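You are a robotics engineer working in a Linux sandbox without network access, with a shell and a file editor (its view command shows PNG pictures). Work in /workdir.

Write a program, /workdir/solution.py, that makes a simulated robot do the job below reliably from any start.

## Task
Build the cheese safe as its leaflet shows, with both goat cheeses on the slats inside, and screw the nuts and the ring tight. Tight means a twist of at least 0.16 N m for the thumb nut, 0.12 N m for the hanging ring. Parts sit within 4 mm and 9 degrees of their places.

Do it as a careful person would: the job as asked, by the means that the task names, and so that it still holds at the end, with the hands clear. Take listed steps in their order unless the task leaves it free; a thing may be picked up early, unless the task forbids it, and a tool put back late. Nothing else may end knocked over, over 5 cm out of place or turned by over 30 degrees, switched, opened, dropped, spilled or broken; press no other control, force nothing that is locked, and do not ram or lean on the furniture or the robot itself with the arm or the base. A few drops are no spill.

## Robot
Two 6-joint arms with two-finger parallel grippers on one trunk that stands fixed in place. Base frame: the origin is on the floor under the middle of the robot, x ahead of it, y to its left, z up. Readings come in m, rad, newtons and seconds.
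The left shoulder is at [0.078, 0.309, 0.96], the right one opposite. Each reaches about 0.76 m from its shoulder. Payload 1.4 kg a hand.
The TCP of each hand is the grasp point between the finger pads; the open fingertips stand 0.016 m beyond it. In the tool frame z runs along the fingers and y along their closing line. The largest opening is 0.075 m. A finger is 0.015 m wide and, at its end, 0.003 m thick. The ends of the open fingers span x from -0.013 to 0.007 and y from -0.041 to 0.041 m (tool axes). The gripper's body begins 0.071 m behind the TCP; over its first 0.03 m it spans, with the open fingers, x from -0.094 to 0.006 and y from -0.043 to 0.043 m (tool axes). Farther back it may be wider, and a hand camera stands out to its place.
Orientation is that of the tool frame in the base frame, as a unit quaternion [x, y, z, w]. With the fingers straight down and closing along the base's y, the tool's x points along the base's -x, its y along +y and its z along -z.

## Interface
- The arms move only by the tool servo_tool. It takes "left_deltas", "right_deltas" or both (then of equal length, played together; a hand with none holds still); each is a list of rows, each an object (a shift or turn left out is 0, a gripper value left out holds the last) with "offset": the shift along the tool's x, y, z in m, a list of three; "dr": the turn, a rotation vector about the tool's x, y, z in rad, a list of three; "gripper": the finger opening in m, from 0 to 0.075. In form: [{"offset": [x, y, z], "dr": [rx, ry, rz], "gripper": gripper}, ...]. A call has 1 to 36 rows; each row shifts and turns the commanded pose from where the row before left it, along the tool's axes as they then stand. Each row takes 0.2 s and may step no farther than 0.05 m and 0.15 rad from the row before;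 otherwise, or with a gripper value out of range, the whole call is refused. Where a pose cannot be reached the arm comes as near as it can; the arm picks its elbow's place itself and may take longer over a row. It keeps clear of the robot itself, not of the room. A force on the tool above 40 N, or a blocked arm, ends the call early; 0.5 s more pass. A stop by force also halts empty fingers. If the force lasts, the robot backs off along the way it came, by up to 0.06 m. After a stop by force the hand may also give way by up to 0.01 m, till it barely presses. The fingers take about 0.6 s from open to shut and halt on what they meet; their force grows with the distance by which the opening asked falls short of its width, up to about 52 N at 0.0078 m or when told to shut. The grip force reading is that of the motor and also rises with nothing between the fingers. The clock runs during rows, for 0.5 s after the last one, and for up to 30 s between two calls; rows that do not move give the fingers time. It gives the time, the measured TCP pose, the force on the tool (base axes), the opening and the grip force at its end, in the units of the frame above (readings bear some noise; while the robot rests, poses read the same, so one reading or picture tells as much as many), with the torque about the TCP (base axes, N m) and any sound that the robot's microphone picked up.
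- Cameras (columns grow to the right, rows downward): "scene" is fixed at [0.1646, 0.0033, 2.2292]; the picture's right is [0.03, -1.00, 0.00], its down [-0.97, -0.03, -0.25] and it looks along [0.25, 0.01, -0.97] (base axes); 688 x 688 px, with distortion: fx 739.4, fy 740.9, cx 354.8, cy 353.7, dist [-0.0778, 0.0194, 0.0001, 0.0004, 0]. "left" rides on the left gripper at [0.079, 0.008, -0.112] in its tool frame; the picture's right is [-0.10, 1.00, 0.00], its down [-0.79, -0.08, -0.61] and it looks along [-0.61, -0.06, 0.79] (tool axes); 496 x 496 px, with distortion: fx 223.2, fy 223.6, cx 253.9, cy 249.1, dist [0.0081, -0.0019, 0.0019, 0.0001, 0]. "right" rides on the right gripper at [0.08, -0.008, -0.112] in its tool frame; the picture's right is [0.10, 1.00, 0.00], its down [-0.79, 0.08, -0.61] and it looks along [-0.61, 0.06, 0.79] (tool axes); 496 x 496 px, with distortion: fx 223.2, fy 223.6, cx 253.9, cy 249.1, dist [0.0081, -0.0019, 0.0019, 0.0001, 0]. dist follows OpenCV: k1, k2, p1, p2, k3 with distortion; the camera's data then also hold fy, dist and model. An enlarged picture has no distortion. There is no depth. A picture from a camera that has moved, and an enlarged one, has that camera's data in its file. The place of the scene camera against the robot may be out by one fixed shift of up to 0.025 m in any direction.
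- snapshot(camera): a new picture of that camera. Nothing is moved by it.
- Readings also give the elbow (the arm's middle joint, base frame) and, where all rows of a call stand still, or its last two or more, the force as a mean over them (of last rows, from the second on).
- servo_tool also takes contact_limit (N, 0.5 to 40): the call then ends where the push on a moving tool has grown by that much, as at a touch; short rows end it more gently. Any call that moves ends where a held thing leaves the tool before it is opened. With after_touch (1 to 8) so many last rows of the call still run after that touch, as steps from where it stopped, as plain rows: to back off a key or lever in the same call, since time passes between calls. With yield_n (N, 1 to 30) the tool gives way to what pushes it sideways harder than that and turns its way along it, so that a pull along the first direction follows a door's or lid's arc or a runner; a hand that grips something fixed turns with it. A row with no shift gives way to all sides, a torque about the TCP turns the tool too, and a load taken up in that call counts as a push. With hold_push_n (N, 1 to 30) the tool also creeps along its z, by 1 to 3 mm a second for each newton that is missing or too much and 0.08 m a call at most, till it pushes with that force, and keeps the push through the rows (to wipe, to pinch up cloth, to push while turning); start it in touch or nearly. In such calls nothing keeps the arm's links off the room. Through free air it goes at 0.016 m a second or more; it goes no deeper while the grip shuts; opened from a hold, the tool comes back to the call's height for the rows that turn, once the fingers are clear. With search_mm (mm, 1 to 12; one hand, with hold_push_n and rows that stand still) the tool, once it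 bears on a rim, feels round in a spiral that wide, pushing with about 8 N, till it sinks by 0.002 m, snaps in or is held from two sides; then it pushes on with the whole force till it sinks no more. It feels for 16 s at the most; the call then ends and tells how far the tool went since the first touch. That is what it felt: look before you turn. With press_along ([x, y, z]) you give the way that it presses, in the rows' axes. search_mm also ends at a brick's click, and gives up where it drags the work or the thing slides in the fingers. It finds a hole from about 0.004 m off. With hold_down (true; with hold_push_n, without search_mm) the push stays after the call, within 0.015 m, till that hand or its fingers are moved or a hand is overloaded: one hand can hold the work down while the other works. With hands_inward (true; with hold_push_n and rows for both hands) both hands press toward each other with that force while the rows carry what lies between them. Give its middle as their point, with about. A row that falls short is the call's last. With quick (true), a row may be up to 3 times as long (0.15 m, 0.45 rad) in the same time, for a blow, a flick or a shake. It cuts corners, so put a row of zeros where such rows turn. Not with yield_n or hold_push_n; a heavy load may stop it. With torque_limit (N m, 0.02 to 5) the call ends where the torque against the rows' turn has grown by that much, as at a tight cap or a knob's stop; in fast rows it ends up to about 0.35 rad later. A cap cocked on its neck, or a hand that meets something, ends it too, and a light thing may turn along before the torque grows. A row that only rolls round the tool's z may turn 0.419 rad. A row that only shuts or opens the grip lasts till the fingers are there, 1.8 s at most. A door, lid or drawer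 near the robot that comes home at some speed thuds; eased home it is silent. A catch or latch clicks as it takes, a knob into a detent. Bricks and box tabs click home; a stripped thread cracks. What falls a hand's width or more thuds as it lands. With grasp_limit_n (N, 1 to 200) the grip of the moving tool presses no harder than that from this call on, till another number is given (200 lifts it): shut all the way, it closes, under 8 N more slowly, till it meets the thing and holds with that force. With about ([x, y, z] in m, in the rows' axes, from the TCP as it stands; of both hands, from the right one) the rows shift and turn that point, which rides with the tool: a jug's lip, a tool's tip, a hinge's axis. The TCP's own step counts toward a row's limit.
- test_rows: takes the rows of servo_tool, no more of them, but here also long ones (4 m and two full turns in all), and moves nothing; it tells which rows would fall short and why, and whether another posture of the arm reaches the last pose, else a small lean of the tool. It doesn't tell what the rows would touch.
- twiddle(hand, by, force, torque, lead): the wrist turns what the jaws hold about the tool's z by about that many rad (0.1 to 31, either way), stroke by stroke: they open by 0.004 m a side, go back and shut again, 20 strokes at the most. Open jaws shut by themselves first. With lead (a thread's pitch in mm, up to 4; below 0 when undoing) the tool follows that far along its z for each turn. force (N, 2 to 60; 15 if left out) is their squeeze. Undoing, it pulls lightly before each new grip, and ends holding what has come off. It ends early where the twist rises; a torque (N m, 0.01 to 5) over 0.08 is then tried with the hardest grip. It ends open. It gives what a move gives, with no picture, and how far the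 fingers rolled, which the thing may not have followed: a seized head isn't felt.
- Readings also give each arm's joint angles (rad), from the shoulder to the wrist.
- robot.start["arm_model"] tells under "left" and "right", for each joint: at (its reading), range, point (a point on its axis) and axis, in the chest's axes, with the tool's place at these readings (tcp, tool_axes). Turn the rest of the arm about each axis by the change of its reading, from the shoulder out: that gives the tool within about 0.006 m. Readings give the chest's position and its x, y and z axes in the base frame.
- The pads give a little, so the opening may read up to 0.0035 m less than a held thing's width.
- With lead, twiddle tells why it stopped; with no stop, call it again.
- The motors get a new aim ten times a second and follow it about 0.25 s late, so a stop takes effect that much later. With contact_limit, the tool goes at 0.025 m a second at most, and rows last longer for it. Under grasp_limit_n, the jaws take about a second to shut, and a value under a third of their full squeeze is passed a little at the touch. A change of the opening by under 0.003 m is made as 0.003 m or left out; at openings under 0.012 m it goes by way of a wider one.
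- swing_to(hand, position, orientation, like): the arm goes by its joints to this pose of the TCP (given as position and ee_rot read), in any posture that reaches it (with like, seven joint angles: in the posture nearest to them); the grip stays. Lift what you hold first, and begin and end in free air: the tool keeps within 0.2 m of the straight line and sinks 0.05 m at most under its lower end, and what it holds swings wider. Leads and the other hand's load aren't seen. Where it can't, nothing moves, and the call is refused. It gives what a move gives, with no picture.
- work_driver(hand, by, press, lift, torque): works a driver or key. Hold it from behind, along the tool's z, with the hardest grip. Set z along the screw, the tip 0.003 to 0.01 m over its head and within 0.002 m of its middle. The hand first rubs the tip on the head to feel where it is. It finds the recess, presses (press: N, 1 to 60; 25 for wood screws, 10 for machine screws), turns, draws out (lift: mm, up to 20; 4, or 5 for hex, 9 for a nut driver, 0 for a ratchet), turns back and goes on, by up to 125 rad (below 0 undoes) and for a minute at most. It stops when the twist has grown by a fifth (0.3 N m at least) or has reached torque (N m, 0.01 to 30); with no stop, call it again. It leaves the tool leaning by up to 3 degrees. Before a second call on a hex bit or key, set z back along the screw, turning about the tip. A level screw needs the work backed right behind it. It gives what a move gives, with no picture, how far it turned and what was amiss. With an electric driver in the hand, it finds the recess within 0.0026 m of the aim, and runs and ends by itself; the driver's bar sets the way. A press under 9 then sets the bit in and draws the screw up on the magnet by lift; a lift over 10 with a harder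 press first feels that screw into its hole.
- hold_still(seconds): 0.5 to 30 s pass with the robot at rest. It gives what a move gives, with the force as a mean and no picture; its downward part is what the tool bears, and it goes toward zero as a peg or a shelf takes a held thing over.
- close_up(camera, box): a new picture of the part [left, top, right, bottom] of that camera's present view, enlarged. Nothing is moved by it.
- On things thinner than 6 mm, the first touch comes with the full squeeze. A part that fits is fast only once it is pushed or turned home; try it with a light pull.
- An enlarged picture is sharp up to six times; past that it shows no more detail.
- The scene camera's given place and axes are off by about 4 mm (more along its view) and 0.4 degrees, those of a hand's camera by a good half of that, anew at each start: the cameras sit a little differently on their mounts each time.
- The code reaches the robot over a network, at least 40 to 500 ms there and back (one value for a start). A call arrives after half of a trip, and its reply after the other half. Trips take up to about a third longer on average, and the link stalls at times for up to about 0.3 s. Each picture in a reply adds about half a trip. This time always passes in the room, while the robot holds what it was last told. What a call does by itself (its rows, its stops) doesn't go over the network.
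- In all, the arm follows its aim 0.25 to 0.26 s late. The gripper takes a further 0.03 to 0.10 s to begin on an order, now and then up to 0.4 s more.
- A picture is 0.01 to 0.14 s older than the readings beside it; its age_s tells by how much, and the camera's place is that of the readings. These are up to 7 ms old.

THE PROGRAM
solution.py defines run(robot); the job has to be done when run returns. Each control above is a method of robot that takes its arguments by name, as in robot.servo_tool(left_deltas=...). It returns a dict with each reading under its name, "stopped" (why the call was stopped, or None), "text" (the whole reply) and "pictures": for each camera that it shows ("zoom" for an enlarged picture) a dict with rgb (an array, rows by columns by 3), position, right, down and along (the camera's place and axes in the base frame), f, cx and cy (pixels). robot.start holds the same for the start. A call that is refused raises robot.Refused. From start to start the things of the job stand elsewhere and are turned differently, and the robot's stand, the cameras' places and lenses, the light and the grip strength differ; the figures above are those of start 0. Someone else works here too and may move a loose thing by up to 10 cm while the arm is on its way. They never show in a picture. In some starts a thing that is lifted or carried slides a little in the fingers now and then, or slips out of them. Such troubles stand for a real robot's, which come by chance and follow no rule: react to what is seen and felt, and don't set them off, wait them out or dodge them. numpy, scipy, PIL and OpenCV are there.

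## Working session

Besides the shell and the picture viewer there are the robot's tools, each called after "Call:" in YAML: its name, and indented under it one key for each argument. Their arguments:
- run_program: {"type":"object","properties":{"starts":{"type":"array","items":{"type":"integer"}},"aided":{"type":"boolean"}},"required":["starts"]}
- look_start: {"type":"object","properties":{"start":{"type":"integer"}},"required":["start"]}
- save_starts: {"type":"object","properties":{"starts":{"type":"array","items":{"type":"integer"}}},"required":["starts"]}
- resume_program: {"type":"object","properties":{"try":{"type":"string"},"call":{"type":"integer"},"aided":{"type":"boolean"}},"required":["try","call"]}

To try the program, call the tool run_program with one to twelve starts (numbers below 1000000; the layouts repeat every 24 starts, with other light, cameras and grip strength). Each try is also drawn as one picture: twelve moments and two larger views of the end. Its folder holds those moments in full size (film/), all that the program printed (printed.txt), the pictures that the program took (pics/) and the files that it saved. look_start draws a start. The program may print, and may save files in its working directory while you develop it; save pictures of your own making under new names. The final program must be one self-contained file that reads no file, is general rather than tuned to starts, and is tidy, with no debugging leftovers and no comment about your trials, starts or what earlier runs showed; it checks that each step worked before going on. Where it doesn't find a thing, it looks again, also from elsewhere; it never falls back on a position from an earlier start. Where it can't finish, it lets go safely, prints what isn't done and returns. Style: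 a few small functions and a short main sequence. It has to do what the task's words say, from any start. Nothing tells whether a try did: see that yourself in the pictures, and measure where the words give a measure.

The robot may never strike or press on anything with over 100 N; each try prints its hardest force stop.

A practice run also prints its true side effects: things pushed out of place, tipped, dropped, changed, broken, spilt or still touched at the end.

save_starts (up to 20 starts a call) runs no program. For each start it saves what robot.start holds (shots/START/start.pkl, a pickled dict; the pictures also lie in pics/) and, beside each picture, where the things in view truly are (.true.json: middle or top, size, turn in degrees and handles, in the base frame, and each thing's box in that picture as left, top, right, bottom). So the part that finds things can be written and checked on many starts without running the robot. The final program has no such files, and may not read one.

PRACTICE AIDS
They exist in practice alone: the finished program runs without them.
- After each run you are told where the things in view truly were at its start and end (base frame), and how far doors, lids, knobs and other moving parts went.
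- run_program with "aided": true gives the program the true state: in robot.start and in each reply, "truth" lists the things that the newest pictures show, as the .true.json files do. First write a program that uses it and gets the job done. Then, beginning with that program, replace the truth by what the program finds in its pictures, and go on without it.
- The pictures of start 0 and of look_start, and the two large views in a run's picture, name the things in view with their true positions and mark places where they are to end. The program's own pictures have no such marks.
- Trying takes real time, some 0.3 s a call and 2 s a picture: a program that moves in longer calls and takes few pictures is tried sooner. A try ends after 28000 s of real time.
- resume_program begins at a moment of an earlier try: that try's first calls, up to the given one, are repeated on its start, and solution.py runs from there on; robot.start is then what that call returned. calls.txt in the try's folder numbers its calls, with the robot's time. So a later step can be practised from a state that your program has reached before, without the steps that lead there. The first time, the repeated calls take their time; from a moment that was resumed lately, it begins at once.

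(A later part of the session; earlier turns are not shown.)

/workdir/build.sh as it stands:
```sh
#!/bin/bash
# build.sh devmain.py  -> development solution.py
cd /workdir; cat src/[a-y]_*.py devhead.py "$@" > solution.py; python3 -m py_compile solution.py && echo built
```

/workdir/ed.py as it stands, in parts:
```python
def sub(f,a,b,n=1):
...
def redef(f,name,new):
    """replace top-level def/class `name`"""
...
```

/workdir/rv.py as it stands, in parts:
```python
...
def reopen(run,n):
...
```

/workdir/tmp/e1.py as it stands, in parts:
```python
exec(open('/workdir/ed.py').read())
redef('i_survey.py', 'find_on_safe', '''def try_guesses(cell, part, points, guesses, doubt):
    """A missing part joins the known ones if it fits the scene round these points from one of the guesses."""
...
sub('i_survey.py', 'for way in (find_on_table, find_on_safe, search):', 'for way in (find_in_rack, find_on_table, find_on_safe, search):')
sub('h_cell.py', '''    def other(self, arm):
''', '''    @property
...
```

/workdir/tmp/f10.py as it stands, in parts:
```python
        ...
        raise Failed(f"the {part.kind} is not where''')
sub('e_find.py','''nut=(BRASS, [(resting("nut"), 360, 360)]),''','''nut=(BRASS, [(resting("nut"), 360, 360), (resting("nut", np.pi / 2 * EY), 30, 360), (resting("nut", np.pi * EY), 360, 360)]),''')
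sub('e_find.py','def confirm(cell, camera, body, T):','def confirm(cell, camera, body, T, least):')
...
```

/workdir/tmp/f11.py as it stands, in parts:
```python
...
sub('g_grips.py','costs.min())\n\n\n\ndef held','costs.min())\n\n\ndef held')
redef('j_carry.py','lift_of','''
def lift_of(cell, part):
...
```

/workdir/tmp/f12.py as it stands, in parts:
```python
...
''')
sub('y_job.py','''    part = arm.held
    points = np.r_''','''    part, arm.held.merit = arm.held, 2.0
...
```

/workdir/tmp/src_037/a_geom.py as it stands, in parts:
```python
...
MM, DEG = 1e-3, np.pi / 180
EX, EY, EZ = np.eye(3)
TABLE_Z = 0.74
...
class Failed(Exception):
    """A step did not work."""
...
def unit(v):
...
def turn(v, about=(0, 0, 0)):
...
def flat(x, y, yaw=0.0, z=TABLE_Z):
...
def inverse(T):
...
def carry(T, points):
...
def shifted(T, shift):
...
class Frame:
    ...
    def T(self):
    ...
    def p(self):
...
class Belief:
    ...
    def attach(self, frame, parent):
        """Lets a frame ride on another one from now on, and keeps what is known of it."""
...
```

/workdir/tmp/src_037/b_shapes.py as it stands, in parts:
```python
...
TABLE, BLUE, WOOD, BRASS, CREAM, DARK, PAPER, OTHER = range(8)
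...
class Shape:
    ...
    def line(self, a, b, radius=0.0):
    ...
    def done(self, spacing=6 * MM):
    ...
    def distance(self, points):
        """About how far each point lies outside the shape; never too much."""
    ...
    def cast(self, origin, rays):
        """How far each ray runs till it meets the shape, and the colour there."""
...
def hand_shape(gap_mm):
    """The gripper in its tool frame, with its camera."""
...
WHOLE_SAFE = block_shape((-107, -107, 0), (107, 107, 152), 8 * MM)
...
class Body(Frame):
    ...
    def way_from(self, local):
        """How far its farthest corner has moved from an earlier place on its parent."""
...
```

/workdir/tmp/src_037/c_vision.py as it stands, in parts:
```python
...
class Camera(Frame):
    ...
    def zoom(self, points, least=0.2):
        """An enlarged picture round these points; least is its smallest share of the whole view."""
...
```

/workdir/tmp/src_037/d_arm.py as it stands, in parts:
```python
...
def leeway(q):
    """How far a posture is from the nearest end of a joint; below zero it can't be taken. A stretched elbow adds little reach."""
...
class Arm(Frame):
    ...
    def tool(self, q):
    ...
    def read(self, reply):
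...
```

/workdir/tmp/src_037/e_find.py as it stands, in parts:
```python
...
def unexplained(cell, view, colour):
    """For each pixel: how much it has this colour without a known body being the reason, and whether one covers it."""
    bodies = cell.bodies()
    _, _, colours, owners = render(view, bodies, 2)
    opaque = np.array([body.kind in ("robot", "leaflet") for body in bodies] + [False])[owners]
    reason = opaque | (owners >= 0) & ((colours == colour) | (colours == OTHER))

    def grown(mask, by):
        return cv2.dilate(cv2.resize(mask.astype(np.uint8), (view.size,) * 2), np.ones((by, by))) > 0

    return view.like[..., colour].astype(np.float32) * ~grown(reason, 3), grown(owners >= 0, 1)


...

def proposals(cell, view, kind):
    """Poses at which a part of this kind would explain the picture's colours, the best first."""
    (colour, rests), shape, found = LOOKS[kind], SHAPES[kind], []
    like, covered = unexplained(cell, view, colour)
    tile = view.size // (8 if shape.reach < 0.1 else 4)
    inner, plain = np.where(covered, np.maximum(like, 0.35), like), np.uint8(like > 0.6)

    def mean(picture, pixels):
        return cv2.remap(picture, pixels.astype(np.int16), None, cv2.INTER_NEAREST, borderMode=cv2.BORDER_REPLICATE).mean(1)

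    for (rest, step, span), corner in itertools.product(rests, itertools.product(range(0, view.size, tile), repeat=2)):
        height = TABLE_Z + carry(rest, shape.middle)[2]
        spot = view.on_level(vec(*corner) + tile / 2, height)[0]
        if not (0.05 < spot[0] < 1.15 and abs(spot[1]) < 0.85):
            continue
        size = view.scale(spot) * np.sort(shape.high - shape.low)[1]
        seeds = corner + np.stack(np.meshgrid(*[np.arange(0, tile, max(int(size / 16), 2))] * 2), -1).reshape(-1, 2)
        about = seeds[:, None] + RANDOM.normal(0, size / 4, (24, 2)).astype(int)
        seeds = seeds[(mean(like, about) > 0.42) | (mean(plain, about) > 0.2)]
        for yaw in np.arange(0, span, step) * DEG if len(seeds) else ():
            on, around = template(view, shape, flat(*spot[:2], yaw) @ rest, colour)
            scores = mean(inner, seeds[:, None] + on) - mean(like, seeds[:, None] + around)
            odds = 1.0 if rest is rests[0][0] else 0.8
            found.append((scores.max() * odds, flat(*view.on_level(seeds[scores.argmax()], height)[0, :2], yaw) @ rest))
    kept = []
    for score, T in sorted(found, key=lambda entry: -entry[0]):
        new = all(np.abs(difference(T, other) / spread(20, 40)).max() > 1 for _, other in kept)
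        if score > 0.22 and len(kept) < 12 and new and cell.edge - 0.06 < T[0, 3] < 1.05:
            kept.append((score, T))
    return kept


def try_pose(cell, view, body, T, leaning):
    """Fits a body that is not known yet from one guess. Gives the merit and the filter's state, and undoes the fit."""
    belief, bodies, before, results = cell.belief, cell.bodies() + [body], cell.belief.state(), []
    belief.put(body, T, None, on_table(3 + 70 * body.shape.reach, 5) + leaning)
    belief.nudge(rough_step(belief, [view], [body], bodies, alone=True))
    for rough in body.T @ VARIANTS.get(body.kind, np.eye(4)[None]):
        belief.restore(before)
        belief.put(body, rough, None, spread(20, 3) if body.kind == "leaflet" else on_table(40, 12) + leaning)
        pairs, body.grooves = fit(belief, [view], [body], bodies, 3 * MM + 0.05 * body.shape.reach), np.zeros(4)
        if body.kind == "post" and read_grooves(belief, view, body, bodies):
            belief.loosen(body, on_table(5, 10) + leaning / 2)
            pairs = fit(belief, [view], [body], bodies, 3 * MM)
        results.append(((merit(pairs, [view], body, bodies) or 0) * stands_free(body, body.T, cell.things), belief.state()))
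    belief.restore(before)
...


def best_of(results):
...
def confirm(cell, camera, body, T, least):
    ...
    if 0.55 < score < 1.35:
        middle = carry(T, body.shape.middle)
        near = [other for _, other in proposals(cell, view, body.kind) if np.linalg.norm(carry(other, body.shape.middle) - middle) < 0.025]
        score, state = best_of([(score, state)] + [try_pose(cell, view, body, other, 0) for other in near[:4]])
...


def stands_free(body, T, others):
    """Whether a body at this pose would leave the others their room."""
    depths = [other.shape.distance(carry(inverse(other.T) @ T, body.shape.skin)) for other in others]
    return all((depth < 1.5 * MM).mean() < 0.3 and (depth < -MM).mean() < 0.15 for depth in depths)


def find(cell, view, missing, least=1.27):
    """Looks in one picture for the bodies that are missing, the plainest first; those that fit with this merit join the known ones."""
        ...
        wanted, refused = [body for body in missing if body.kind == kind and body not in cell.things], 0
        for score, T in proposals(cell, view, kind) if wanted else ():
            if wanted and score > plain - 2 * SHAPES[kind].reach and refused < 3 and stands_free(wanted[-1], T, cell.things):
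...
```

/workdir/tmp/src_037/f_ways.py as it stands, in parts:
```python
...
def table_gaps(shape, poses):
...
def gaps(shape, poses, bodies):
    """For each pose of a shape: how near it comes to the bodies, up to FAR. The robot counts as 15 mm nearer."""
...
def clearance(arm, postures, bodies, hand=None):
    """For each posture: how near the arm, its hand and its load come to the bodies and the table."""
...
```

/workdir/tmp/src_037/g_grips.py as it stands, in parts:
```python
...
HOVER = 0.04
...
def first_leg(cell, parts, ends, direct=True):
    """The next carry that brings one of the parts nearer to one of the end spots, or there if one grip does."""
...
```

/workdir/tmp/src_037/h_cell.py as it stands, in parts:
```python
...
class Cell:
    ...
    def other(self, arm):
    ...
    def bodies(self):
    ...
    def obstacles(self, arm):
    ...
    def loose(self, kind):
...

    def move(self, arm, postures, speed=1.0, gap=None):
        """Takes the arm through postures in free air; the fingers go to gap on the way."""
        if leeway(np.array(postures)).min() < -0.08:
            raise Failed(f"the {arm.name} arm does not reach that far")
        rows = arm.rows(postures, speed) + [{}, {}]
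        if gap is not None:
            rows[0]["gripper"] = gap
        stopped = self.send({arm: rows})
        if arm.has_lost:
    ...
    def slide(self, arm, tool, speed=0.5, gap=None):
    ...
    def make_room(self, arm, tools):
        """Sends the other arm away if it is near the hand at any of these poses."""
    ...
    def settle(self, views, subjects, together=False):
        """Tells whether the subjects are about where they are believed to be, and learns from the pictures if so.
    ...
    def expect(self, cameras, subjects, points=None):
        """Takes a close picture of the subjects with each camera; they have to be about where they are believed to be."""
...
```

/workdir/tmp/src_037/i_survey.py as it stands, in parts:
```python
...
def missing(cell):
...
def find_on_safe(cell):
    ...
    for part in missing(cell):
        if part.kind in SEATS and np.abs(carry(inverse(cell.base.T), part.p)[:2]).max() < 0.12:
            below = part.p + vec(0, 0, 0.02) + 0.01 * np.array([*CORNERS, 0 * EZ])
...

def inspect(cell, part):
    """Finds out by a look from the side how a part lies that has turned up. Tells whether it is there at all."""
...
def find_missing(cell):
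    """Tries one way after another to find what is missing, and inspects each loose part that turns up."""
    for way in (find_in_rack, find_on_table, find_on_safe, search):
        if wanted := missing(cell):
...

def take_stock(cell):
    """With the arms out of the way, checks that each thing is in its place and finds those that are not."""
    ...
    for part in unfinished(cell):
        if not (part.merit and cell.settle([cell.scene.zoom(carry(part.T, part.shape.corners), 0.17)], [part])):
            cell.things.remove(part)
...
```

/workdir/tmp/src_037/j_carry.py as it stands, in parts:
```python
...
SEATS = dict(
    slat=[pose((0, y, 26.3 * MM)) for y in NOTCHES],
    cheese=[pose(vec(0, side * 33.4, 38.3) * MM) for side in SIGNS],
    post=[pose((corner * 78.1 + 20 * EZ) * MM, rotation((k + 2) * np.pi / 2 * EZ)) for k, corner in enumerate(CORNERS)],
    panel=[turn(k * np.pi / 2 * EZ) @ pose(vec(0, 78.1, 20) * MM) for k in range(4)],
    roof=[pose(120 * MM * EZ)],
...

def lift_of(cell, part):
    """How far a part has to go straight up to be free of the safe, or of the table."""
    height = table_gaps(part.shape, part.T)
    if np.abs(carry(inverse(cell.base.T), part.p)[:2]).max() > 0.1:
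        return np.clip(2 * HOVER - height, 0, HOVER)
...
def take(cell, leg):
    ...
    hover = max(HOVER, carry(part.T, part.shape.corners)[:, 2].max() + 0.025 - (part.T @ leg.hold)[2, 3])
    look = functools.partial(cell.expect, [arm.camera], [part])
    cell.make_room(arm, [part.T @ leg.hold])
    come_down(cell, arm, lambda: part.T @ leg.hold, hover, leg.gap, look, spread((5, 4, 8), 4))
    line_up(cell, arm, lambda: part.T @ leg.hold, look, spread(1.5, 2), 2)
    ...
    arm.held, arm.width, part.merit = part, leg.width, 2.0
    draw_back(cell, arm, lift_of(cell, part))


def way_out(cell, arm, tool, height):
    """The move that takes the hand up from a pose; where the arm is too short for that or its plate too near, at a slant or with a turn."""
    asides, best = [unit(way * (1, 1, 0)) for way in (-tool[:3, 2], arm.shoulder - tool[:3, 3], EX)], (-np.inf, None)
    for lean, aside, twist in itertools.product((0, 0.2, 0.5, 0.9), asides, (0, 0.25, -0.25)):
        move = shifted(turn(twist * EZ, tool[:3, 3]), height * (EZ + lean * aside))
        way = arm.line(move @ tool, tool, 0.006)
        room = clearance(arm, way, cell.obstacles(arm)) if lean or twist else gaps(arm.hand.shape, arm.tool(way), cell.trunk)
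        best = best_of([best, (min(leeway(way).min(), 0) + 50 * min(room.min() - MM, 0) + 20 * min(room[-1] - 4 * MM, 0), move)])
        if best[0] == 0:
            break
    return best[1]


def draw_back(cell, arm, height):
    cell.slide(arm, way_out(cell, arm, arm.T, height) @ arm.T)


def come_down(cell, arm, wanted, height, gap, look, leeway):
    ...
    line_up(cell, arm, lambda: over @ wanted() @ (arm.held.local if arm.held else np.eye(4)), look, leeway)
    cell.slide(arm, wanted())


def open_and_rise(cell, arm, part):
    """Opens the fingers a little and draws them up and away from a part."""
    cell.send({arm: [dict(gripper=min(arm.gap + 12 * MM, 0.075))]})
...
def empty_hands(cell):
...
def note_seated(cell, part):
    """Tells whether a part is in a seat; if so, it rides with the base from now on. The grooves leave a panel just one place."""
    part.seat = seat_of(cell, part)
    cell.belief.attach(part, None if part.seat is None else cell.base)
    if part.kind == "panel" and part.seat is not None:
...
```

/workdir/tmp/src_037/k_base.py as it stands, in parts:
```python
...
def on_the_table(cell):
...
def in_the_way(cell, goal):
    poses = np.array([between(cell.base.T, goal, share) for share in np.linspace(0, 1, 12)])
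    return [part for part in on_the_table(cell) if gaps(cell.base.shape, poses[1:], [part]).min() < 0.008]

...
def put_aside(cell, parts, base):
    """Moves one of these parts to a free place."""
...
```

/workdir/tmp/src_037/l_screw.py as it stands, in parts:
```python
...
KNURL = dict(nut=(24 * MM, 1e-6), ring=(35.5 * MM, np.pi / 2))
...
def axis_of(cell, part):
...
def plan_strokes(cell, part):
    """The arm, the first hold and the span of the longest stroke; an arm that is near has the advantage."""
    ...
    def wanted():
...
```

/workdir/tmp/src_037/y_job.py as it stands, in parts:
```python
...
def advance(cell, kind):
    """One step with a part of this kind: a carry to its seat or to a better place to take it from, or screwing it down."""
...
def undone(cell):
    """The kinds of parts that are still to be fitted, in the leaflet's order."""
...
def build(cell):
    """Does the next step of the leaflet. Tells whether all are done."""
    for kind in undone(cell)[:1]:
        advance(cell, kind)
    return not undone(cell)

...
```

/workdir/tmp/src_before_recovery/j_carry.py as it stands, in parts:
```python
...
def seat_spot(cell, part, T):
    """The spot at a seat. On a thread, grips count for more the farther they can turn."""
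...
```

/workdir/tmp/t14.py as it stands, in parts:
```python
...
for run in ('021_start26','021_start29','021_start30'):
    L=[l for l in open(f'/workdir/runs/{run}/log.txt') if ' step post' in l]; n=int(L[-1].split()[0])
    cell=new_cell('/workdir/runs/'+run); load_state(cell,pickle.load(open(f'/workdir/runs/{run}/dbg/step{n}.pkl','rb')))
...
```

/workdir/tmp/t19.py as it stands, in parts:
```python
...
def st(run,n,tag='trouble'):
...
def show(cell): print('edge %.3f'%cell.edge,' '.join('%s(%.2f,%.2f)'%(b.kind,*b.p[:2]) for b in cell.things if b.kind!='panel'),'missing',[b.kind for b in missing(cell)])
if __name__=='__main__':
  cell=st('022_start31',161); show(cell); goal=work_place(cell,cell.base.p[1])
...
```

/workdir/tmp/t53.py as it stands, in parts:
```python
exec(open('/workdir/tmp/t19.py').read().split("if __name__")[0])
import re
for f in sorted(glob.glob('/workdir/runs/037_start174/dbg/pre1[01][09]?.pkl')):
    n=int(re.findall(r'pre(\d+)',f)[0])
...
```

View /workdir/tmp/a.png

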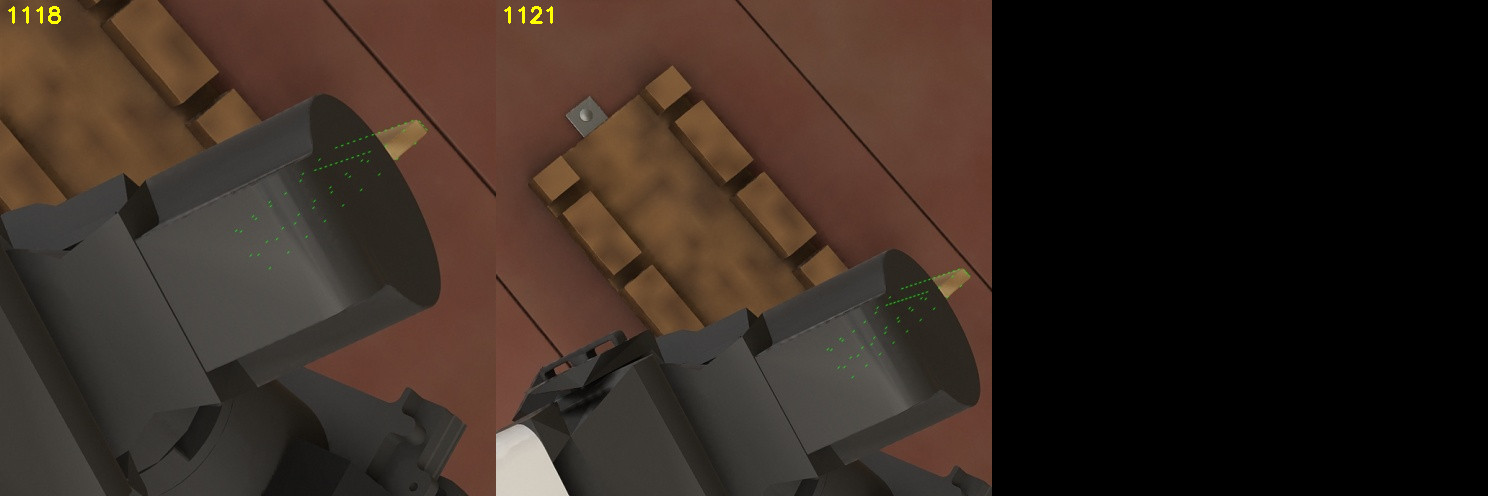

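```bash
cd /workdir; export OMP_NUM_THREADS=1 OPENBLAS_NUM_THREADS=1; cat > tmp/e38.py <<'E'
exec(open('/workdir/ed.py').read())
# A: a part that has been moved is planned for anew
sub('j_carry.py','''    look = functools.partial(cell.expect, [arm.camera], [part])
    cell.make_room(arm, [part.T @ leg.hold])
''','''
    def look(planned=part.local):
        cell.expect([arm.camera], [part])
        if part.way_from(planned) > 14 * MM:
            part.merit = 0
            raise Failed(f"the {part.kind} has been moved")

    cell.make_room(arm, [part.T @ leg.hold])
''')
# D: way out with a tilt, no refusal of a retreat, no pushing on when held up
redef('j_carry.py','way_out','''def way_out(cell, arm, tool, height):
    """The move that takes the hand up from a pose; where the arm is too short for that or its plate too near, with a turn or at a slant."""
    inward, best = unit((arm.shoulder - tool[:3, 3]) * (1, 1, 0)), (-np.inf, None)
    turns = [0 * EZ, 0.12 * np.cross(EZ, inward), 0.25 * EZ, -0.25 * EZ, 0.25 * np.cross(EZ, inward)]
    for slant, twist in itertools.product([0 * EZ] + [lean * way for lean in (0.2, 0.5, 0.9) for way in (unit(-tool[:3, 2] * (1, 1, 0)), inward, EX)], turns):
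        move = shifted(turn(twist, tool[:3, 3]), height * (EZ + slant))
        way = arm.line(move @ tool, tool, 0.006)
        room = clearance(arm, way, cell.obstacles(arm)) if slant.any() or twist.any() else gaps(arm.hand.shape, arm.tool(way), cell.trunk)
        best = best_of([best, (min(leeway(way).min(), 0) + 50 * min(*(room - np.linspace(1, 4, len(way)) * MM), 0), move)])
        if best[0] == 0:
            break
    return best[1]
''')
redef('j_carry.py','draw_back','''def draw_back(cell, arm, height):
    cell.follow(arm, arm.line(way_out(cell, arm, arm.T, height) @ arm.T), 0.5)
''')
sub('j_carry.py','''    cell.slide(arm, wanted())

''','''    cell.slide(arm, wanted())
    if np.linalg.norm(arm.p - wanted()[:3, 3]) > 12 * MM:
        raise Failed(f"the {arm.name} hand is held up on its way down")

''')
sub('h_cell.py','''    def move(self, arm, postures, speed=1.0, gap=None):
        """Takes the arm through postures in free air; the fingers go to gap on the way."""
        if leeway(np.array(postures)).min() < -0.08:
            raise Failed(f"the {arm.name} arm does not reach that far")
''','''    def move(self, arm, postures, speed=1.0, gap=None):
        if leeway(np.array(postures)).min() < -0.08:
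            raise Failed(f"the {arm.name} arm does not reach that far")
        self.follow(arm, postures, speed, gap)

    def follow(self, arm, postures, speed, gap=None):
        """Takes the arm through postures in free air; the fingers go to gap on the way."""
''')
# C: the floor is no reason for brass
sub('e_find.py','''    bodies = cell.bodies()
    _, _, colours, owners''','''    bodies = [body for body in cell.bodies() if body is not cell.floor or colour != BRASS]
    _, _, colours, owners''')
# B: parts on the safe
sub('e_find.py','''def proposals(cell, view, kind):
    """Poses at which a part of this kind would explain the picture's colours, the best first."""''','''def proposals(cell, view, kind, level=TABLE_Z):
    """Poses at which a part of this kind, lying on that level, would explain the picture's colours; the best first."""''')
sub('e_find.py','height = TABLE_Z + carry(rest, shape.middle)[2]','height = level + carry(rest, shape.middle)[2]')
sub('e_find.py','flat(*spot[:2], yaw) @ rest','flat(*spot[:2], yaw, level) @ rest')
sub('e_find.py','height)[0, :2], yaw) @ rest))','height)[0, :2], yaw, level) @ rest))')
sub('e_find.py','''        middle = carry(T, body.shape.middle)
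        near = [other for _, other in proposals(cell, view, body.kind) if''','''        middle, level = carry(T, body.shape.middle), TABLE_Z + table_gaps(body.shape, T)
        near = [other for _, other in proposals(cell, view, body.kind, level) if''')
redef('e_find.py','stands_free','''def stands_free(body, T, others):
    """Whether a body at this pose would leave the others their room and, unless it is held, have something under it."""
    depths = [other.shape.distance(carry(inverse(other.T) @ T, body.shape.skin)) for other in others]
    borne = body.parent or min([table_gaps(body.shape, T)] + [depth.min() for depth in depths]) < 7 * MM
    return bool(borne) and all((depth < 1.5 * MM).mean() < 0.3 and (depth < -MM).mean() < 0.15 for depth in depths)
''')
sub('e_find.py','def find(cell, view, missing, least=1.27):','def find(cell, view, missing, least=1.27, level=TABLE_Z):')
sub('e_find.py','for score, T in proposals(cell, view, kind) if wanted','for score, T in proposals(cell, view, kind, level) if wanted')
sub('i_survey.py','''def inspect(cell, part):''','''def find_all_over_safe(cell):
    """Looks for small parts on the safe's deck, on its slats and on its roof."""
    for level in (20, 38.3, 132) if cell.base in cell.things else ():
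        if small := [part for part in missing(cell) if part.kind in KNURL and part.seat is None]:
            find(cell, cell.scene.zoom(carry(cell.base.T, WHOLE_SAFE.corners)), small, level=cell.base.p[2] + level * MM)


def inspect(cell, part):''')
sub('i_survey.py','(find_in_rack, find_on_table, find_on_safe, search)','(find_in_rack, find_on_table, find_on_safe, find_all_over_safe, search)')
# hidden parts stay
sub('i_survey.py','''def take_stock(cell):''','''def seems_in_place(cell, part):
    """Whether the scene camera shows a part where it was; of one that the robot hides, nothing else is known."""
    points, robot = carry(part.T, part.shape.skin), [body for body in cell.bodies() if body.kind == "robot"]
    hidden = (cast(robot, cell.scene.p, unit(points - cell.scene.p))[2] >= 0).mean() > 0.3
    return part.merit and (hidden or cell.settle([cell.scene.zoom(carry(part.T, part.shape.corners), 0.17)], [part]))


def take_stock(cell):''')
sub('i_survey.py','if not (part.merit and cell.settle([cell.scene.zoom(carry(part.T, part.shape.corners), 0.17)], [part])):','if not seems_in_place(cell, part):')
E
python3 tmp/e38.py; grep -n "def flat" -A3 src/a_geom.py; grep -n "class Frame" -A22 src/*.py | head -40; grep -n "def put" -A12 src/*.py; grep -n "^def cast" -A14 src/*.py; grep -n "stands_free" src/*.py
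```

```text
65:def flat(x, y, yaw=0.0, z=TABLE_Z):
66-    return pose((x, y, z), rotation(yaw * EZ))
67-
68-
src/a_geom.py:119:class Frame:
src/a_geom.py-120-    """A pose that may ride on another one. Its gain takes its entries in the filter to its own motion."""
src/a_geom.py-121-    index, gain = None, np.eye(6)
src/a_geom.py-122-
src/a_geom.py-123-    def __init__(self, local, parent=None):
src/a_geom.py-124-        self.local, self.parent = local, parent
src/a_geom.py-125-
src/a_geom.py-126-    @property
src/a_geom.py-127-    def T(self):
src/a_geom.py-128-        return self.parent.T @ self.local if self.parent else self.local
src/a_geom.py-129-
src/a_geom.py-130-    @property
src/a_geom.py-131-    def p(self):
src/a_geom.py-132-        return self.T[:3, 3]
src/a_geom.py-133-
src/a_geom.py-134-    def nudge(self, step):
src/a_geom.py-135-        self.local = nudged(self.local, step)
src/a_geom.py-136-
src/a_geom.py-137-
src/a_geom.py-138-class Belief:
src/a_geom.py-139-    """A Kalman filter over the cameras' mounts, the arms' errors and the places of all parts."""
src/a_geom.py-140-
src/a_geom.py-141-    def __init__(self):
src/a_geom.py:173:    def put(self, frame, T, parent, doubt, axes=np.eye(3)):
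src/a_geom.py-174-        """Sets a frame anew and forgets what was known of it."""
src/a_geom.py-175-        frame.local, frame.parent = inverse(parent.T) @ T if parent else T, parent
src/a_geom.py-176-        self.fade(frame.index, 0.0, 0.0)
src/a_geom.py-177-        self.loosen(frame, doubt, axes)
src/a_geom.py-178-
src/a_geom.py-179-    def attach(self, frame, parent):
src/a_geom.py-180-        """Lets a frame ride on another one from now on, and keeps what is known of it."""
src/a_geom.py-181-        F, T = np.eye(len(self.P)), frame.T
src/a_geom.py-182-        F[frame.index] = adjoint(inverse(T)) @ (self.slope(frame) - self.slope(parent))
src/a_geom.py-183-        frame.local, frame.parent = inverse(parent.T) @ T if parent else T, parent
src/a_geom.py-184-        self.P = F @ self.P @ F.T
src/a_geom.py-185-
--
src/k_base.py:23:def put_aside(cell, parts, base):
src/k_base.py-24-    """Moves one of these parts to a free place."""
src/k_base.py-25-    for part in parts:
src/k_base.py-26-        if leg := aside_leg(cell, part, base):
src/k_base.py-27-            take(cell, leg)
src/k_base.py-28-            return set_down(cell, leg.arm, leg.target)
src/k_base.py-29-    raise Failed("no way to clear the ground")
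src/k_base.py-30-
src/k_base.py-31-
src/k_base.py-32-def rod_holds(cell, goal):
src/k_base.py-33-    """For each arm, a hold on the near rod on its side that lasts all the way to the goal."""
src/k_base.py-34-    choices = []
src/k_base.py-35-    for arm in cell.arms:
src/c_vision.py:97:def cast(bodies, origin, rays):
src/c_vision.py-98-    """Depth, colour and number of the body that each ray meets first; the table's number is -1."""
src/c_vision.py-99-    depth = np.where(rays[:, 2] < -1e-3, (TABLE_Z - origin[2]) / np.minimum(rays[:, 2], -1e-3), np.inf)
src/c_vision.py-100-    on_top = (np.abs(origin[:2] + rays[:, :2] * np.minimum(depth, 9)[:, None]) < (1.0, 0.8)).all(1)
src/c_vision.py-101-    colours, owners = np.where(on_top & np.isfinite(depth), TABLE, OTHER), np.full(len(rays), -1)
src/c_vision.py-102-    for number, body in enumerate(bodies):
src/c_vision.py-103-        T = body.T
src/c_vision.py-104-        way = carry(T, body.shape.middle) - origin
src/c_vision.py-105-        near = np.flatnonzero(way @ way - np.maximum(rays @ way, 0) ** 2 < body.shape.reach ** 2)
src/c_vision.py-106-        if len(near):
src/c_vision.py-107-            run, colour = body.shape.cast(carry(inverse(T), origin), rays[near] @ T[:3, :3])
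src/c_vision.py-108-            first = run < depth[near]
src/c_vision.py-109-            depth[near[first]], colours[near[first]], owners[near[first]] = run[first], colour[first], number
src/c_vision.py-110-    return depth, colours, owners
src/c_vision.py-111-
src/e_find.py:115:        results.append(((merit(pairs, [view], body, bodies) or 0) * stands_free(body, body.T, cell.things), belief.state()))
src/e_find.py:141:def stands_free(body, T, others):
src/e_find.py:153:            if wanted and score > plain - 2 * SHAPES[kind].reach and refused < 3 and stands_free(wanted[-1], T, cell.things):
src/h_cell.py:178:            results.append((score * stands_free(body, body.T, [other for other in self.things if other not in subjects]), self.belief.state()))
```

```bash
cd /workdir; export OMP_NUM_THREADS=1 OPENBLAS_NUM_THREADS=1; cat > tmp/e39.py <<'E'
exec(open('/workdir/ed.py').read())
sub('j_carry.py','''def lift_of(cell, part):''','''def over_safe(cell, part, reach=0.1):
    return np.abs(carry(inverse(cell.base.T), part.p)[:2]).max() < reach


def lift_of(cell, part):''')
sub('j_carry.py','if np.abs(carry(inverse(cell.base.T), part.p)[:2]).max() > 0.1:','if not over_safe(cell, part):')
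sub('i_survey.py','if part.kind in SEATS and np.abs(carry(inverse(cell.base.T), part.p)[:2]).max() < 0.12:','if part.kind in SEATS and over_safe(cell, part, 0.12):')
sub('j_carry.py','''"""Tells whether a part is in a seat; if so, it rides with the base from now on. The grooves leave a panel just one place."""''','''"""Tells whether a part is in a seat. What is on the safe rides with the base from now on. The grooves leave a panel just one place."""''')
sub('j_carry.py','cell.belief.attach(part, None if part.seat is None else cell.base)','cell.belief.attach(part, cell.base if over_safe(cell, part) else None)')
sub('k_base.py','return [part for part in on_the_table(cell) if gaps(','return [part for part in on_the_table(cell) if part.parent is None and gaps(')
sub('y_job.py','''    """Does the next step of the leaflet. Tells whether all are done."""
    for kind in undone(cell)[:1]:
        advance(cell, kind)
''','''    """Does the next step of the leaflet, or takes off the safe what has fallen on it. Tells whether all steps are done."""
    for kind in undone(cell)[:1]:
        if strays := [part for part in on_the_table(cell) if part.parent is cell.base and part.kind != kind]:
            empty_hands(cell)
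            put_aside(cell, strays, cell.base.T)
        else:
            advance(cell, kind)
''')
E
python3 tmp/e39.py; cat > tmp/t54.py <<'E'
exec(open('/workdir/tmp/t19.py').read().split("if __name__")[0])
import time
for n in (53,63):
    cell,views,subs=reopen('037_start191',n); v=views[0]; cell.settle(views,subs,together=True)
    P=proposals(cell,v,'nut'); print([(round(s,2),(T[:3,3]*1e3).round()) for s,T in P[:3]])
    nut=missing(cell)[0]; print(nut.kind,try_pose(cell,v,nut,P[0][1],0)[0])
# nut on the deck
for n in (251,1112):
    cell,views,subs=reopen('037_start177',n); v=views[0]; cell.settle(views,subs,together=True)
    cell.things=[b for b in cell.things if not (b.kind=='nut' and b.p[2]>.8)]
    nut=[b for b in missing(cell) if b.kind=='nut'][0]
    for level in (20,38.3,132):
        t=time.time(); P=proposals(cell,v,'nut',cell.base.p[2]+level*MM)
        print(n,level,[(round(float(s),2),(T[:3,3]*1e3).round().tolist(),stands_free(nut,T,cell.things),round(try_pose(cell,v,nut,T,0)[0],2)) for s,T in P[:5]],time.time()-t)
E
python3 tmp/t54.py &
cat > tmp/t55.py <<'E'
exec(open('/workdir/tmp/t19.py').read().split("if __name__")[0])
def rep(cell,arm,tool,h):
    m=way_out(cell,arm,tool,h); way=arm.line(m@tool,tool,.006)
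    print('  move',((m@tool)[:3,3]-tool[:3,3])*1e3,Rotation.from_matrix(m[:3,:3]).as_rotvec()/DEG,'lee %.3f'%leeway(way).min(),'room',clearance(arm,way,cell.obstacles(arm))*1e3)
cell=st('037_start174',1099,'step'); ring=[b for b in cell.things if b.kind=='ring'][0]
plan=plan_strokes(cell,ring); arm=plan.arm; arm.hand.shape=hand_shape(48)
for a in (0,.3,.6,1,1.5): rep(cell,arm,axis_of(cell,ring)@turn(-a*EZ)@plan.hold,.6*ring.shape.high[2]+.016)
cell=st('037_start174',1105); arm=cell.arms[1]; rep(cell,arm,arm.T,.05)
import re
for run in ('033_start167','032_start143'):
  for l in open(f'/workdir/runs/{run}/log.txt'):
    if ' leg nut' in l:
        n=int(l.split()[0])
        try: cell=st(run,n,'step')
        except Exception as e: continue
        nuts=[b for b in cell.loose('nut') if b.p[0]<.2]
        if not nuts: continue
        ends=[seat_spot(cell,nuts[0],cell.base.T@SEATS['nut'][0])]
        leg=first_leg(cell,nuts,ends) ; print(run,n,nuts[0].p*1e3,leg and leg.cost)
        if leg:
            leg.arm.hand.shape=hand_shape(round(leg.gap/MM)); rep(cell,leg.arm,leg.part.T@leg.hold,HOVER)
        break
E
python3 tmp/t55.py; wait
```

```text
  move [ 0.   0.  44.3] [ 3.1 -6.1  0. ] lee 0.076 room [16.4 17.9 17.8 17.4 17.2 17.2 17.3 18.1]
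  move [ 0.   0.  44.3] [ 3.1 -6.1  0. ] lee 0.103 room [14.1 13.7 13.2 12.9 12.9 13.9 15.4 18.3]
  move [ 0.   0.  44.3] [ 3.1 -6.1  0. ] lee 0.127 room [10.3 10.   9.8 10.3 11.9 12.4 14.3 18.1]
  move [ 0.   0.  44.3] [ 3.1 -6.1  0. ] lee 0.151 room [ 7.3  7.1  6.9  7.8 10.6 11.8 14.1 18.7]
  move [ 0.   0.  44.3] [ 3.1 -6.1  0. ] lee 0.165 room [ 6.7  6.7  6.7  7.9 10.2 11.4 15.6 18.4]
  move [ 0.  0. 50.] [  6.5 -12.8   0. ] lee 0.003 room [12.7 19.  25.2 30.  30.  30.  30.  30.  30. ]
033_start167 622 [170.8 -54.9 740.7] 2.5591269847684535
  move [20.  -0.1 40. ] [0. 0. 0.] lee 0.546 room [4.8 4.8 4.9 4.9 4.9 5.  5.  5. ]
032_start143 110 [166.  -55.4 740.1] 5.453864302686317
  move [36.  -0.1 40. ] [0. 0. 0.] lee 0.504 room [ 4.3  5.9  7.5  9.1 10.7 12.3 13.9 14.9 14.6]
[(np.float32(0.46), array([173., -55., 740.])), (np.float32(0.36), array([173., -50., 753.])), (np.float32(0.36), array([170., -48., 752.]))]
nut 1.2484786087282087
[(np.float32(0.5), array([174., -58., 740.])), (np.float32(0.39), array([ 419., -513.,  740.])), (np.float32(0.38), array([175., -61., 753.]))]
nut 1.3878338685663507
251 20 [(0.46, [365.0, 73.0, 760.0], True, np.float64(1.51)), (0.36, [365.0, 74.0, 773.0], False, np.float64(0.0)), (0.31, [505.0, -100.0, 772.0], False, np.float64(0.77)), (0.29, [364.0, 82.0, 772.0], True, np.float64(0.95)), (0.28, [364.0, 68.0, 772.0], True, np.float64(0.94))] 5.772561550140381
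251 38.3 [(0.48, [364.0, 67.0, 778.0], False, np.float64(0.0)), (0.38, [364.0, 68.0, 791.0], False, np.float64(0.0)), (0.29, [359.0, 75.0, 790.0], False, np.float64(0.0)), (0.29, [369.0, 75.0, 790.0], False, np.float64(0.0)), (0.28, [336.0, -97.0, 790.0], True, np.float64(1.18))] 5.477977275848389
251 132 [(0.44, [361.0, 35.0, 872.0], False, np.float64(0.0)), (0.36, [360.0, 35.0, 885.0], False, np.float64(0.0)), (0.3, [356.0, 41.0, 884.0], False, np.float64(0.0)), (0.29, [365.0, 42.0, 884.0], False, np.float64(0.0)), (0.29, [362.0, 28.0, 884.0], False, np.float64(0.0))] 5.6061224937438965
1112 20 [(0.51, [364.0, 69.0, 762.0], True, np.float64(1.36)), (0.4, [364.0, 71.0, 775.0], False, np.float64(0.0)), (0.32, [363.0, 79.0, 774.0], True, np.float64(0.99)), (0.31, [363.0, 64.0, 774.0], True, np.float64(0.89)), (0.3, [354.0, 74.0, 774.0], True, np.float64(0.92))] 4.612178802490234
1112 38.3 [(0.52, [363.0, 63.0, 780.0], True, np.float64(1.5)), (0.41, [363.0, 65.0, 793.0], True, np.float64(1.21)), (0.33, [362.0, 73.0, 792.0], True, np.float64(1.02)), (0.31, [364.0, 58.0, 792.0], True, np.float64(0.88)), (0.31, [353.0, 68.0, 792.0], True, np.float64(1.02))] 4.437854290008545
1112 132 [(0.49, [359.0, 30.0, 874.0], False, np.float64(0.0)), (0.39, [360.0, 32.0, 887.0], False, np.float64(0.0)), (0.33, [360.0, 40.0, 886.0], False, np.float64(0.0)), (0.33, [351.0, 35.0, 886.0], False, np.float64(0.0)), (0.32, [361.0, 25.0, 886.0], False, np.float64(0.0))] 4.051626443862915
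```

```bash
cd /workdir; for d in runs/033_* runs/037_*; do echo "$d: $(grep 'trouble\|thud\|crack' $d/log.txt | sed -e 's/ t[0-9]* r[0-9]* trouble Failed//' -e 's/ t[0-9]* r[0-9]* sent.*heard//' | cut -c1-60 | head -7 | tr '\n' ';') $(tail -1 $d/log.txt | cut -c1-25)"; done
```

```text
runs/033_start144:  1113 t2869 r3057 sent r30
runs/033_start151:  1206 t2796 r3113 sent r28
runs/033_start153: 78('no way to get at a nut');105('no way to get at a nut');126('no way to get at a nut'); 1404 t3151 r3350 sent l30
runs/033_start155: 531('the roof is not where it should be'); 1224 t2802 r3054 sent r30
runs/033_start156:  1163 t2649 r2797 sent l27
runs/033_start164: 47('the cheese has slipped out');107('the nut is not where it should be');1096('the nut does not come tight'); 1275 t2931 r2985 sent r28
runs/033_start165:  1100 t2984 r3059 sent r31
runs/033_start167: 236('the cheese is not in its seat');545('the panel is not in its seat'); 1139 t2791 r3138 sent r21
runs/037_start161:  1212 t2968 r4184 sent r30
runs/037_start162: 260('the cheese is not where it should be'); 1223 t2795 r3936 sent r22
runs/037_start163: 188: thud;189: thud, thud;290('the post is not where it should be');510('a post is not found');597('a post is not found');665('a post is not found');744('a post is not found'); 798 t1762 r3326 end CRASH
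runs/037_start166: 533('the nut is not where it should be');790('the nut has slipped out'); 1139 t2838 r4171 sent r22
runs/037_start168:  1224 t2728 r4025 sent r30
runs/037_start169: 100('the slat is not where it should be');464('the panel is not in its seat'); 1072 t2726 r3957 sent r33
runs/037_start174: 690('the right arm does not reach that far');1104('the right arm was stopped: stopped in row 4 (right han;1105('the right arm does not reach that far');1106('the right arm does not reach that far');1107('the right arm does not reach that far');1108('the right arm does not reach that far');1109('the right arm does not reach that far'); 1111 t2501 r3616 sent r24
runs/037_start175:  1224 t2802 r4119 sent r26
runs/037_start177: 83('no way to get at a nut');110('no way to get at a nut');131('no way to get at a nut');192('the nut has slipped out');249('the nut is not where it should be');726('the cheese has slipped out');1106('the panel is not where it should be'); 2073 t4086 r5650 end CRAS
runs/037_start180:  1155 t2769 r3628 sent l27
runs/037_start188:  1171 t2576 r3621 sent r28
runs/037_start191: 255('the cheese is not in its seat');960('a nut is not found');1005('a nut is not found');1057('a nut is not found');1104('a nut is not found');1153('a nut is not found');    trace("trouble", repr(trouble)); 1153 t2410 r3719 end CRAS
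```

```bash
cd /workdir; s(){ echo "== $1 $2"; awk -v a=$(($2-$3)) -v b=$(($2+$4)) '$1>=a && $1<=b' runs/$1/log.txt | grep -v "look [a-z+]* [a-z]* [-0-9.]*$\|confirm\|find " | cut -d' ' -f1,4- | cut -c1-130; }; s 037_start191 255 9 0; s 033_start167 236 6 0; s 037_start169 464 9 0; s 033_start167 545 6 0; s 037_start166 533 5 0; s 037_start162 260 8 0; s 037_start174 690 4 0
```

```text
== 037_start191 255
246 sent l3 F[ 3 -4  0] g54.4 
248 look l+r cheese 1.22 base 1.43
248 look l+r cheese 1.41 base 1.43
248 shifted cheese
248 relocated cheese 1.42 1.4 1.41 0.732 1.43 0.85 0.734 0.665 1.35 0.772 0.763 0.638 0.696 0.674 0.829 0.609 0.991 0.508 1.36 1.0
248 line up [-0.  -1.1  2.8 -0.2 -0.7  0.1]
249 sent l3 F[ 5 -5 -2] g54.4 
250 sent l3 F[ 1 -2  1] g54.4 
252 look l+r cheese 1.47 base 1.45
252 lowered cheese 0 [ 2.   1.5  1.6  0.5 -0.1 -0.1] [ 1.5 -1.8  1.1]
253 sent l1 F[-3  3  0] g66.2 
254 sent l4 F[ 0  0 -1] g66.2 
255 look l cheese 1.25 base -1.00
255 look l cheese 1.52 base -1.00
255 shifted cheese
255 seated cheese [ 1.9  4.3  1.2 -2.  -0.3 -0.3]
255 trouble Failed('the cheese is not in its seat')
== 033_start167 236
230 look l+r cheese 1.73 base 1.51
230 line up [ 1.3  1.7  1.5  0.5 -0.2 -0.1]
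231 sent l3 F[0 1 0] g54.4 
233 look l+r cheese 1.64 base 1.52
233 lowered cheese 0 [ 0.1 -0.5  1.2 -0.1 -0.3 -0.1] [-0.1  0.7  0.4]
234 sent l1 F[-1  2  1] g66.4 
235 sent l4 F[ 0 -1 -1] g66.4 
236 look l cheese 1.26 base 1.44
236 look l cheese 1.46 base 1.45
236 shifted cheese
236 seated cheese [ 1.7 -4.4  1.8  1.2 -1.1  0.3]
236 trouble Failed('the cheese is not in its seat')
== 037_start169 464
455 look r+l panel 1.67 base 1.31
455 lowered panel 0.094 [ 0.7 -0.5 -0.  -0.2  0.1 -0.1] [-1.9 -1.4 -1.3]
456 sent r8 F[0 0 1] g5.1 
458 look r+l panel 1.62 base 1.35
458 lowered panel 0.05 [ 0.6 -0.4  0.4 -0.2  0.2 -0.1] [0.1 0.2 1.2]
459 sent r8 F[2 1 5] g5.1 
461 look r+l panel 1.58 base 1.39
461 lowered panel -0.001 [ 2.   0.5  1.1  0.  -0.2 -0. ] [1.8 0.6 4.7]
462 sent r1 F[-1 -2  1] g17.1 
463 sent r4 F[ 0  0 -2] g17.1 
464 look r panel 1.10 base 1.37
464 look r panel 1.26 base 1.38
464 shifted panel
464 seated panel [ 0.2  3.7 -0.1  1.9  0.   0.2]
464 trouble Failed('the panel is not in its seat')
== 033_start167 545
539 look r+l panel 1.55 base 1.39
539 lowered panel 0.05 [-0.3  0.1  0.4  0.1 -0.2  0.1] [-0.7 -0.2  0.3]
540 sent r8 F[0 0 6] g5.3 
542 look r+l panel 1.58 base 1.37
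542 lowered panel -0.001 [-0.9 -0.3  1.6 -0.1  0.  -0.1] [ 0.2 -0.3  6.4]
543 sent r1 F[0 0 0] g17.3 
544 sent r4 F[ 0  0 -2] g17.3 
545 look r panel 1.41 base 1.43
545 look r panel 1.66 base 1.42
545 shifted panel
545 seated panel [ 0.2  5.2 -0.   3.1  0.   0.1]
545 trouble Failed('the panel is not in its seat')
== 037_start166 533
528 look l roof 1.61 base -1.00
528 seated roof [-1.1  1.1  0.5 -0.1 -0.  -0. ]
528 step build ['nut']
528 leg nut right True 2.1 pitch 0 0
529 sent l39 F[0 2 1] g49.6 
530 sent l39 F[0 1 0] g49.6 
531 sent r14 F[-3  2  0] g39.1 
533 trouble Failed('the nut is not where it should be')
== 037_start162 260
252 sent r1 F[-1  0  0] g66.3 
253 sent r4 F[ 1  0 -2] g66.3 
254 look r cheese 1.47 base 1.48
254 seated cheese [-0.2 -0.3 -0.2  0.1 -0.  -0. ]
254 step build ['cheese']
254 leg cheese left True 1.3 pitch 45 45
255 sent r26 F[ 0  2 -2] g66.3 
256 sent l20 F[ 2 -1  0] g70.5 
257 line up [-3.4 -1.2 -0.2  0.3 -0.3 -0.4]
258 sent l4 F[-1  0  2] g70.5 
260 trouble Failed('the cheese is not where it should be')
== 037_start174 690
686 look r nut 1.60 base -1.00
686 way round 1.6 1.37
686 seated nut [   0.7    0.7    6.3   -0.2   -0.4 -120.3]
686 step build ['nut']
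686 strokes right 120 pitch 37.6
687 sent r23 F[-2 -1 -1] g37.5 
688 look r nut 1.64 base -1.00
688 line up [-0.1 -3.5 -3.1  0.3 -0.3 -0.4]
689 sent r3 F[-6 -2 -1] g37.5 
690 look r nut 0.70 base -1.00
690 look r nut 1.55 base -1.00
690 shifted nut
690 line up [-5.  -4.9 -3.1  0.1  0.   0.1]
690 trouble Failed('the right arm does not reach that far')
```

```bash
cd /workdir; export OMP_NUM_THREADS=1 OPENBLAS_NUM_THREADS=1; cp -r src tmp/src_038; ./build.sh m1.py; python3 -c "
import ast;ast.parse(open('solution.py').read())"; python3 -m pyflakes solution.py 2>/dev/null | head; cat m1.py; du -sh runs; df -h /workdir | tail -1
```

```text
built

def job(cell, *stages):
    try:
        for stage in stages: stage(cell)
        trace('end', 'DONE')
    except Failed as trouble:
        trace('end', 'FAILED', trouble, undone(cell))
    except Exception as e:
        DEV.log.write(traceback.format_exc()); trace('end', 'CRASH', repr(e))
    stand_clear(cell)
def s_survey(cell):
    persist(cell, first_survey, tries=3); trace('step', cell, 'surveyed', [b.kind for b in missing(cell)])
def s_lay(cell):
    lay_out(cell); trace('step', cell, 'laid out', cell.base.p * 1e3)
def s_build(cell): persist(cell, build)
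def run(robot):
    pickle.dump(robot.start, open('start.pkl', 'wb'))
    DEV.robot = robot = Counted(robot); cell = DEV.cell = Cell(robot)
    job(cell, s_survey, s_lay, s_build)
30G	runs
/dev/vda        252G   32G   50G  39% /
```

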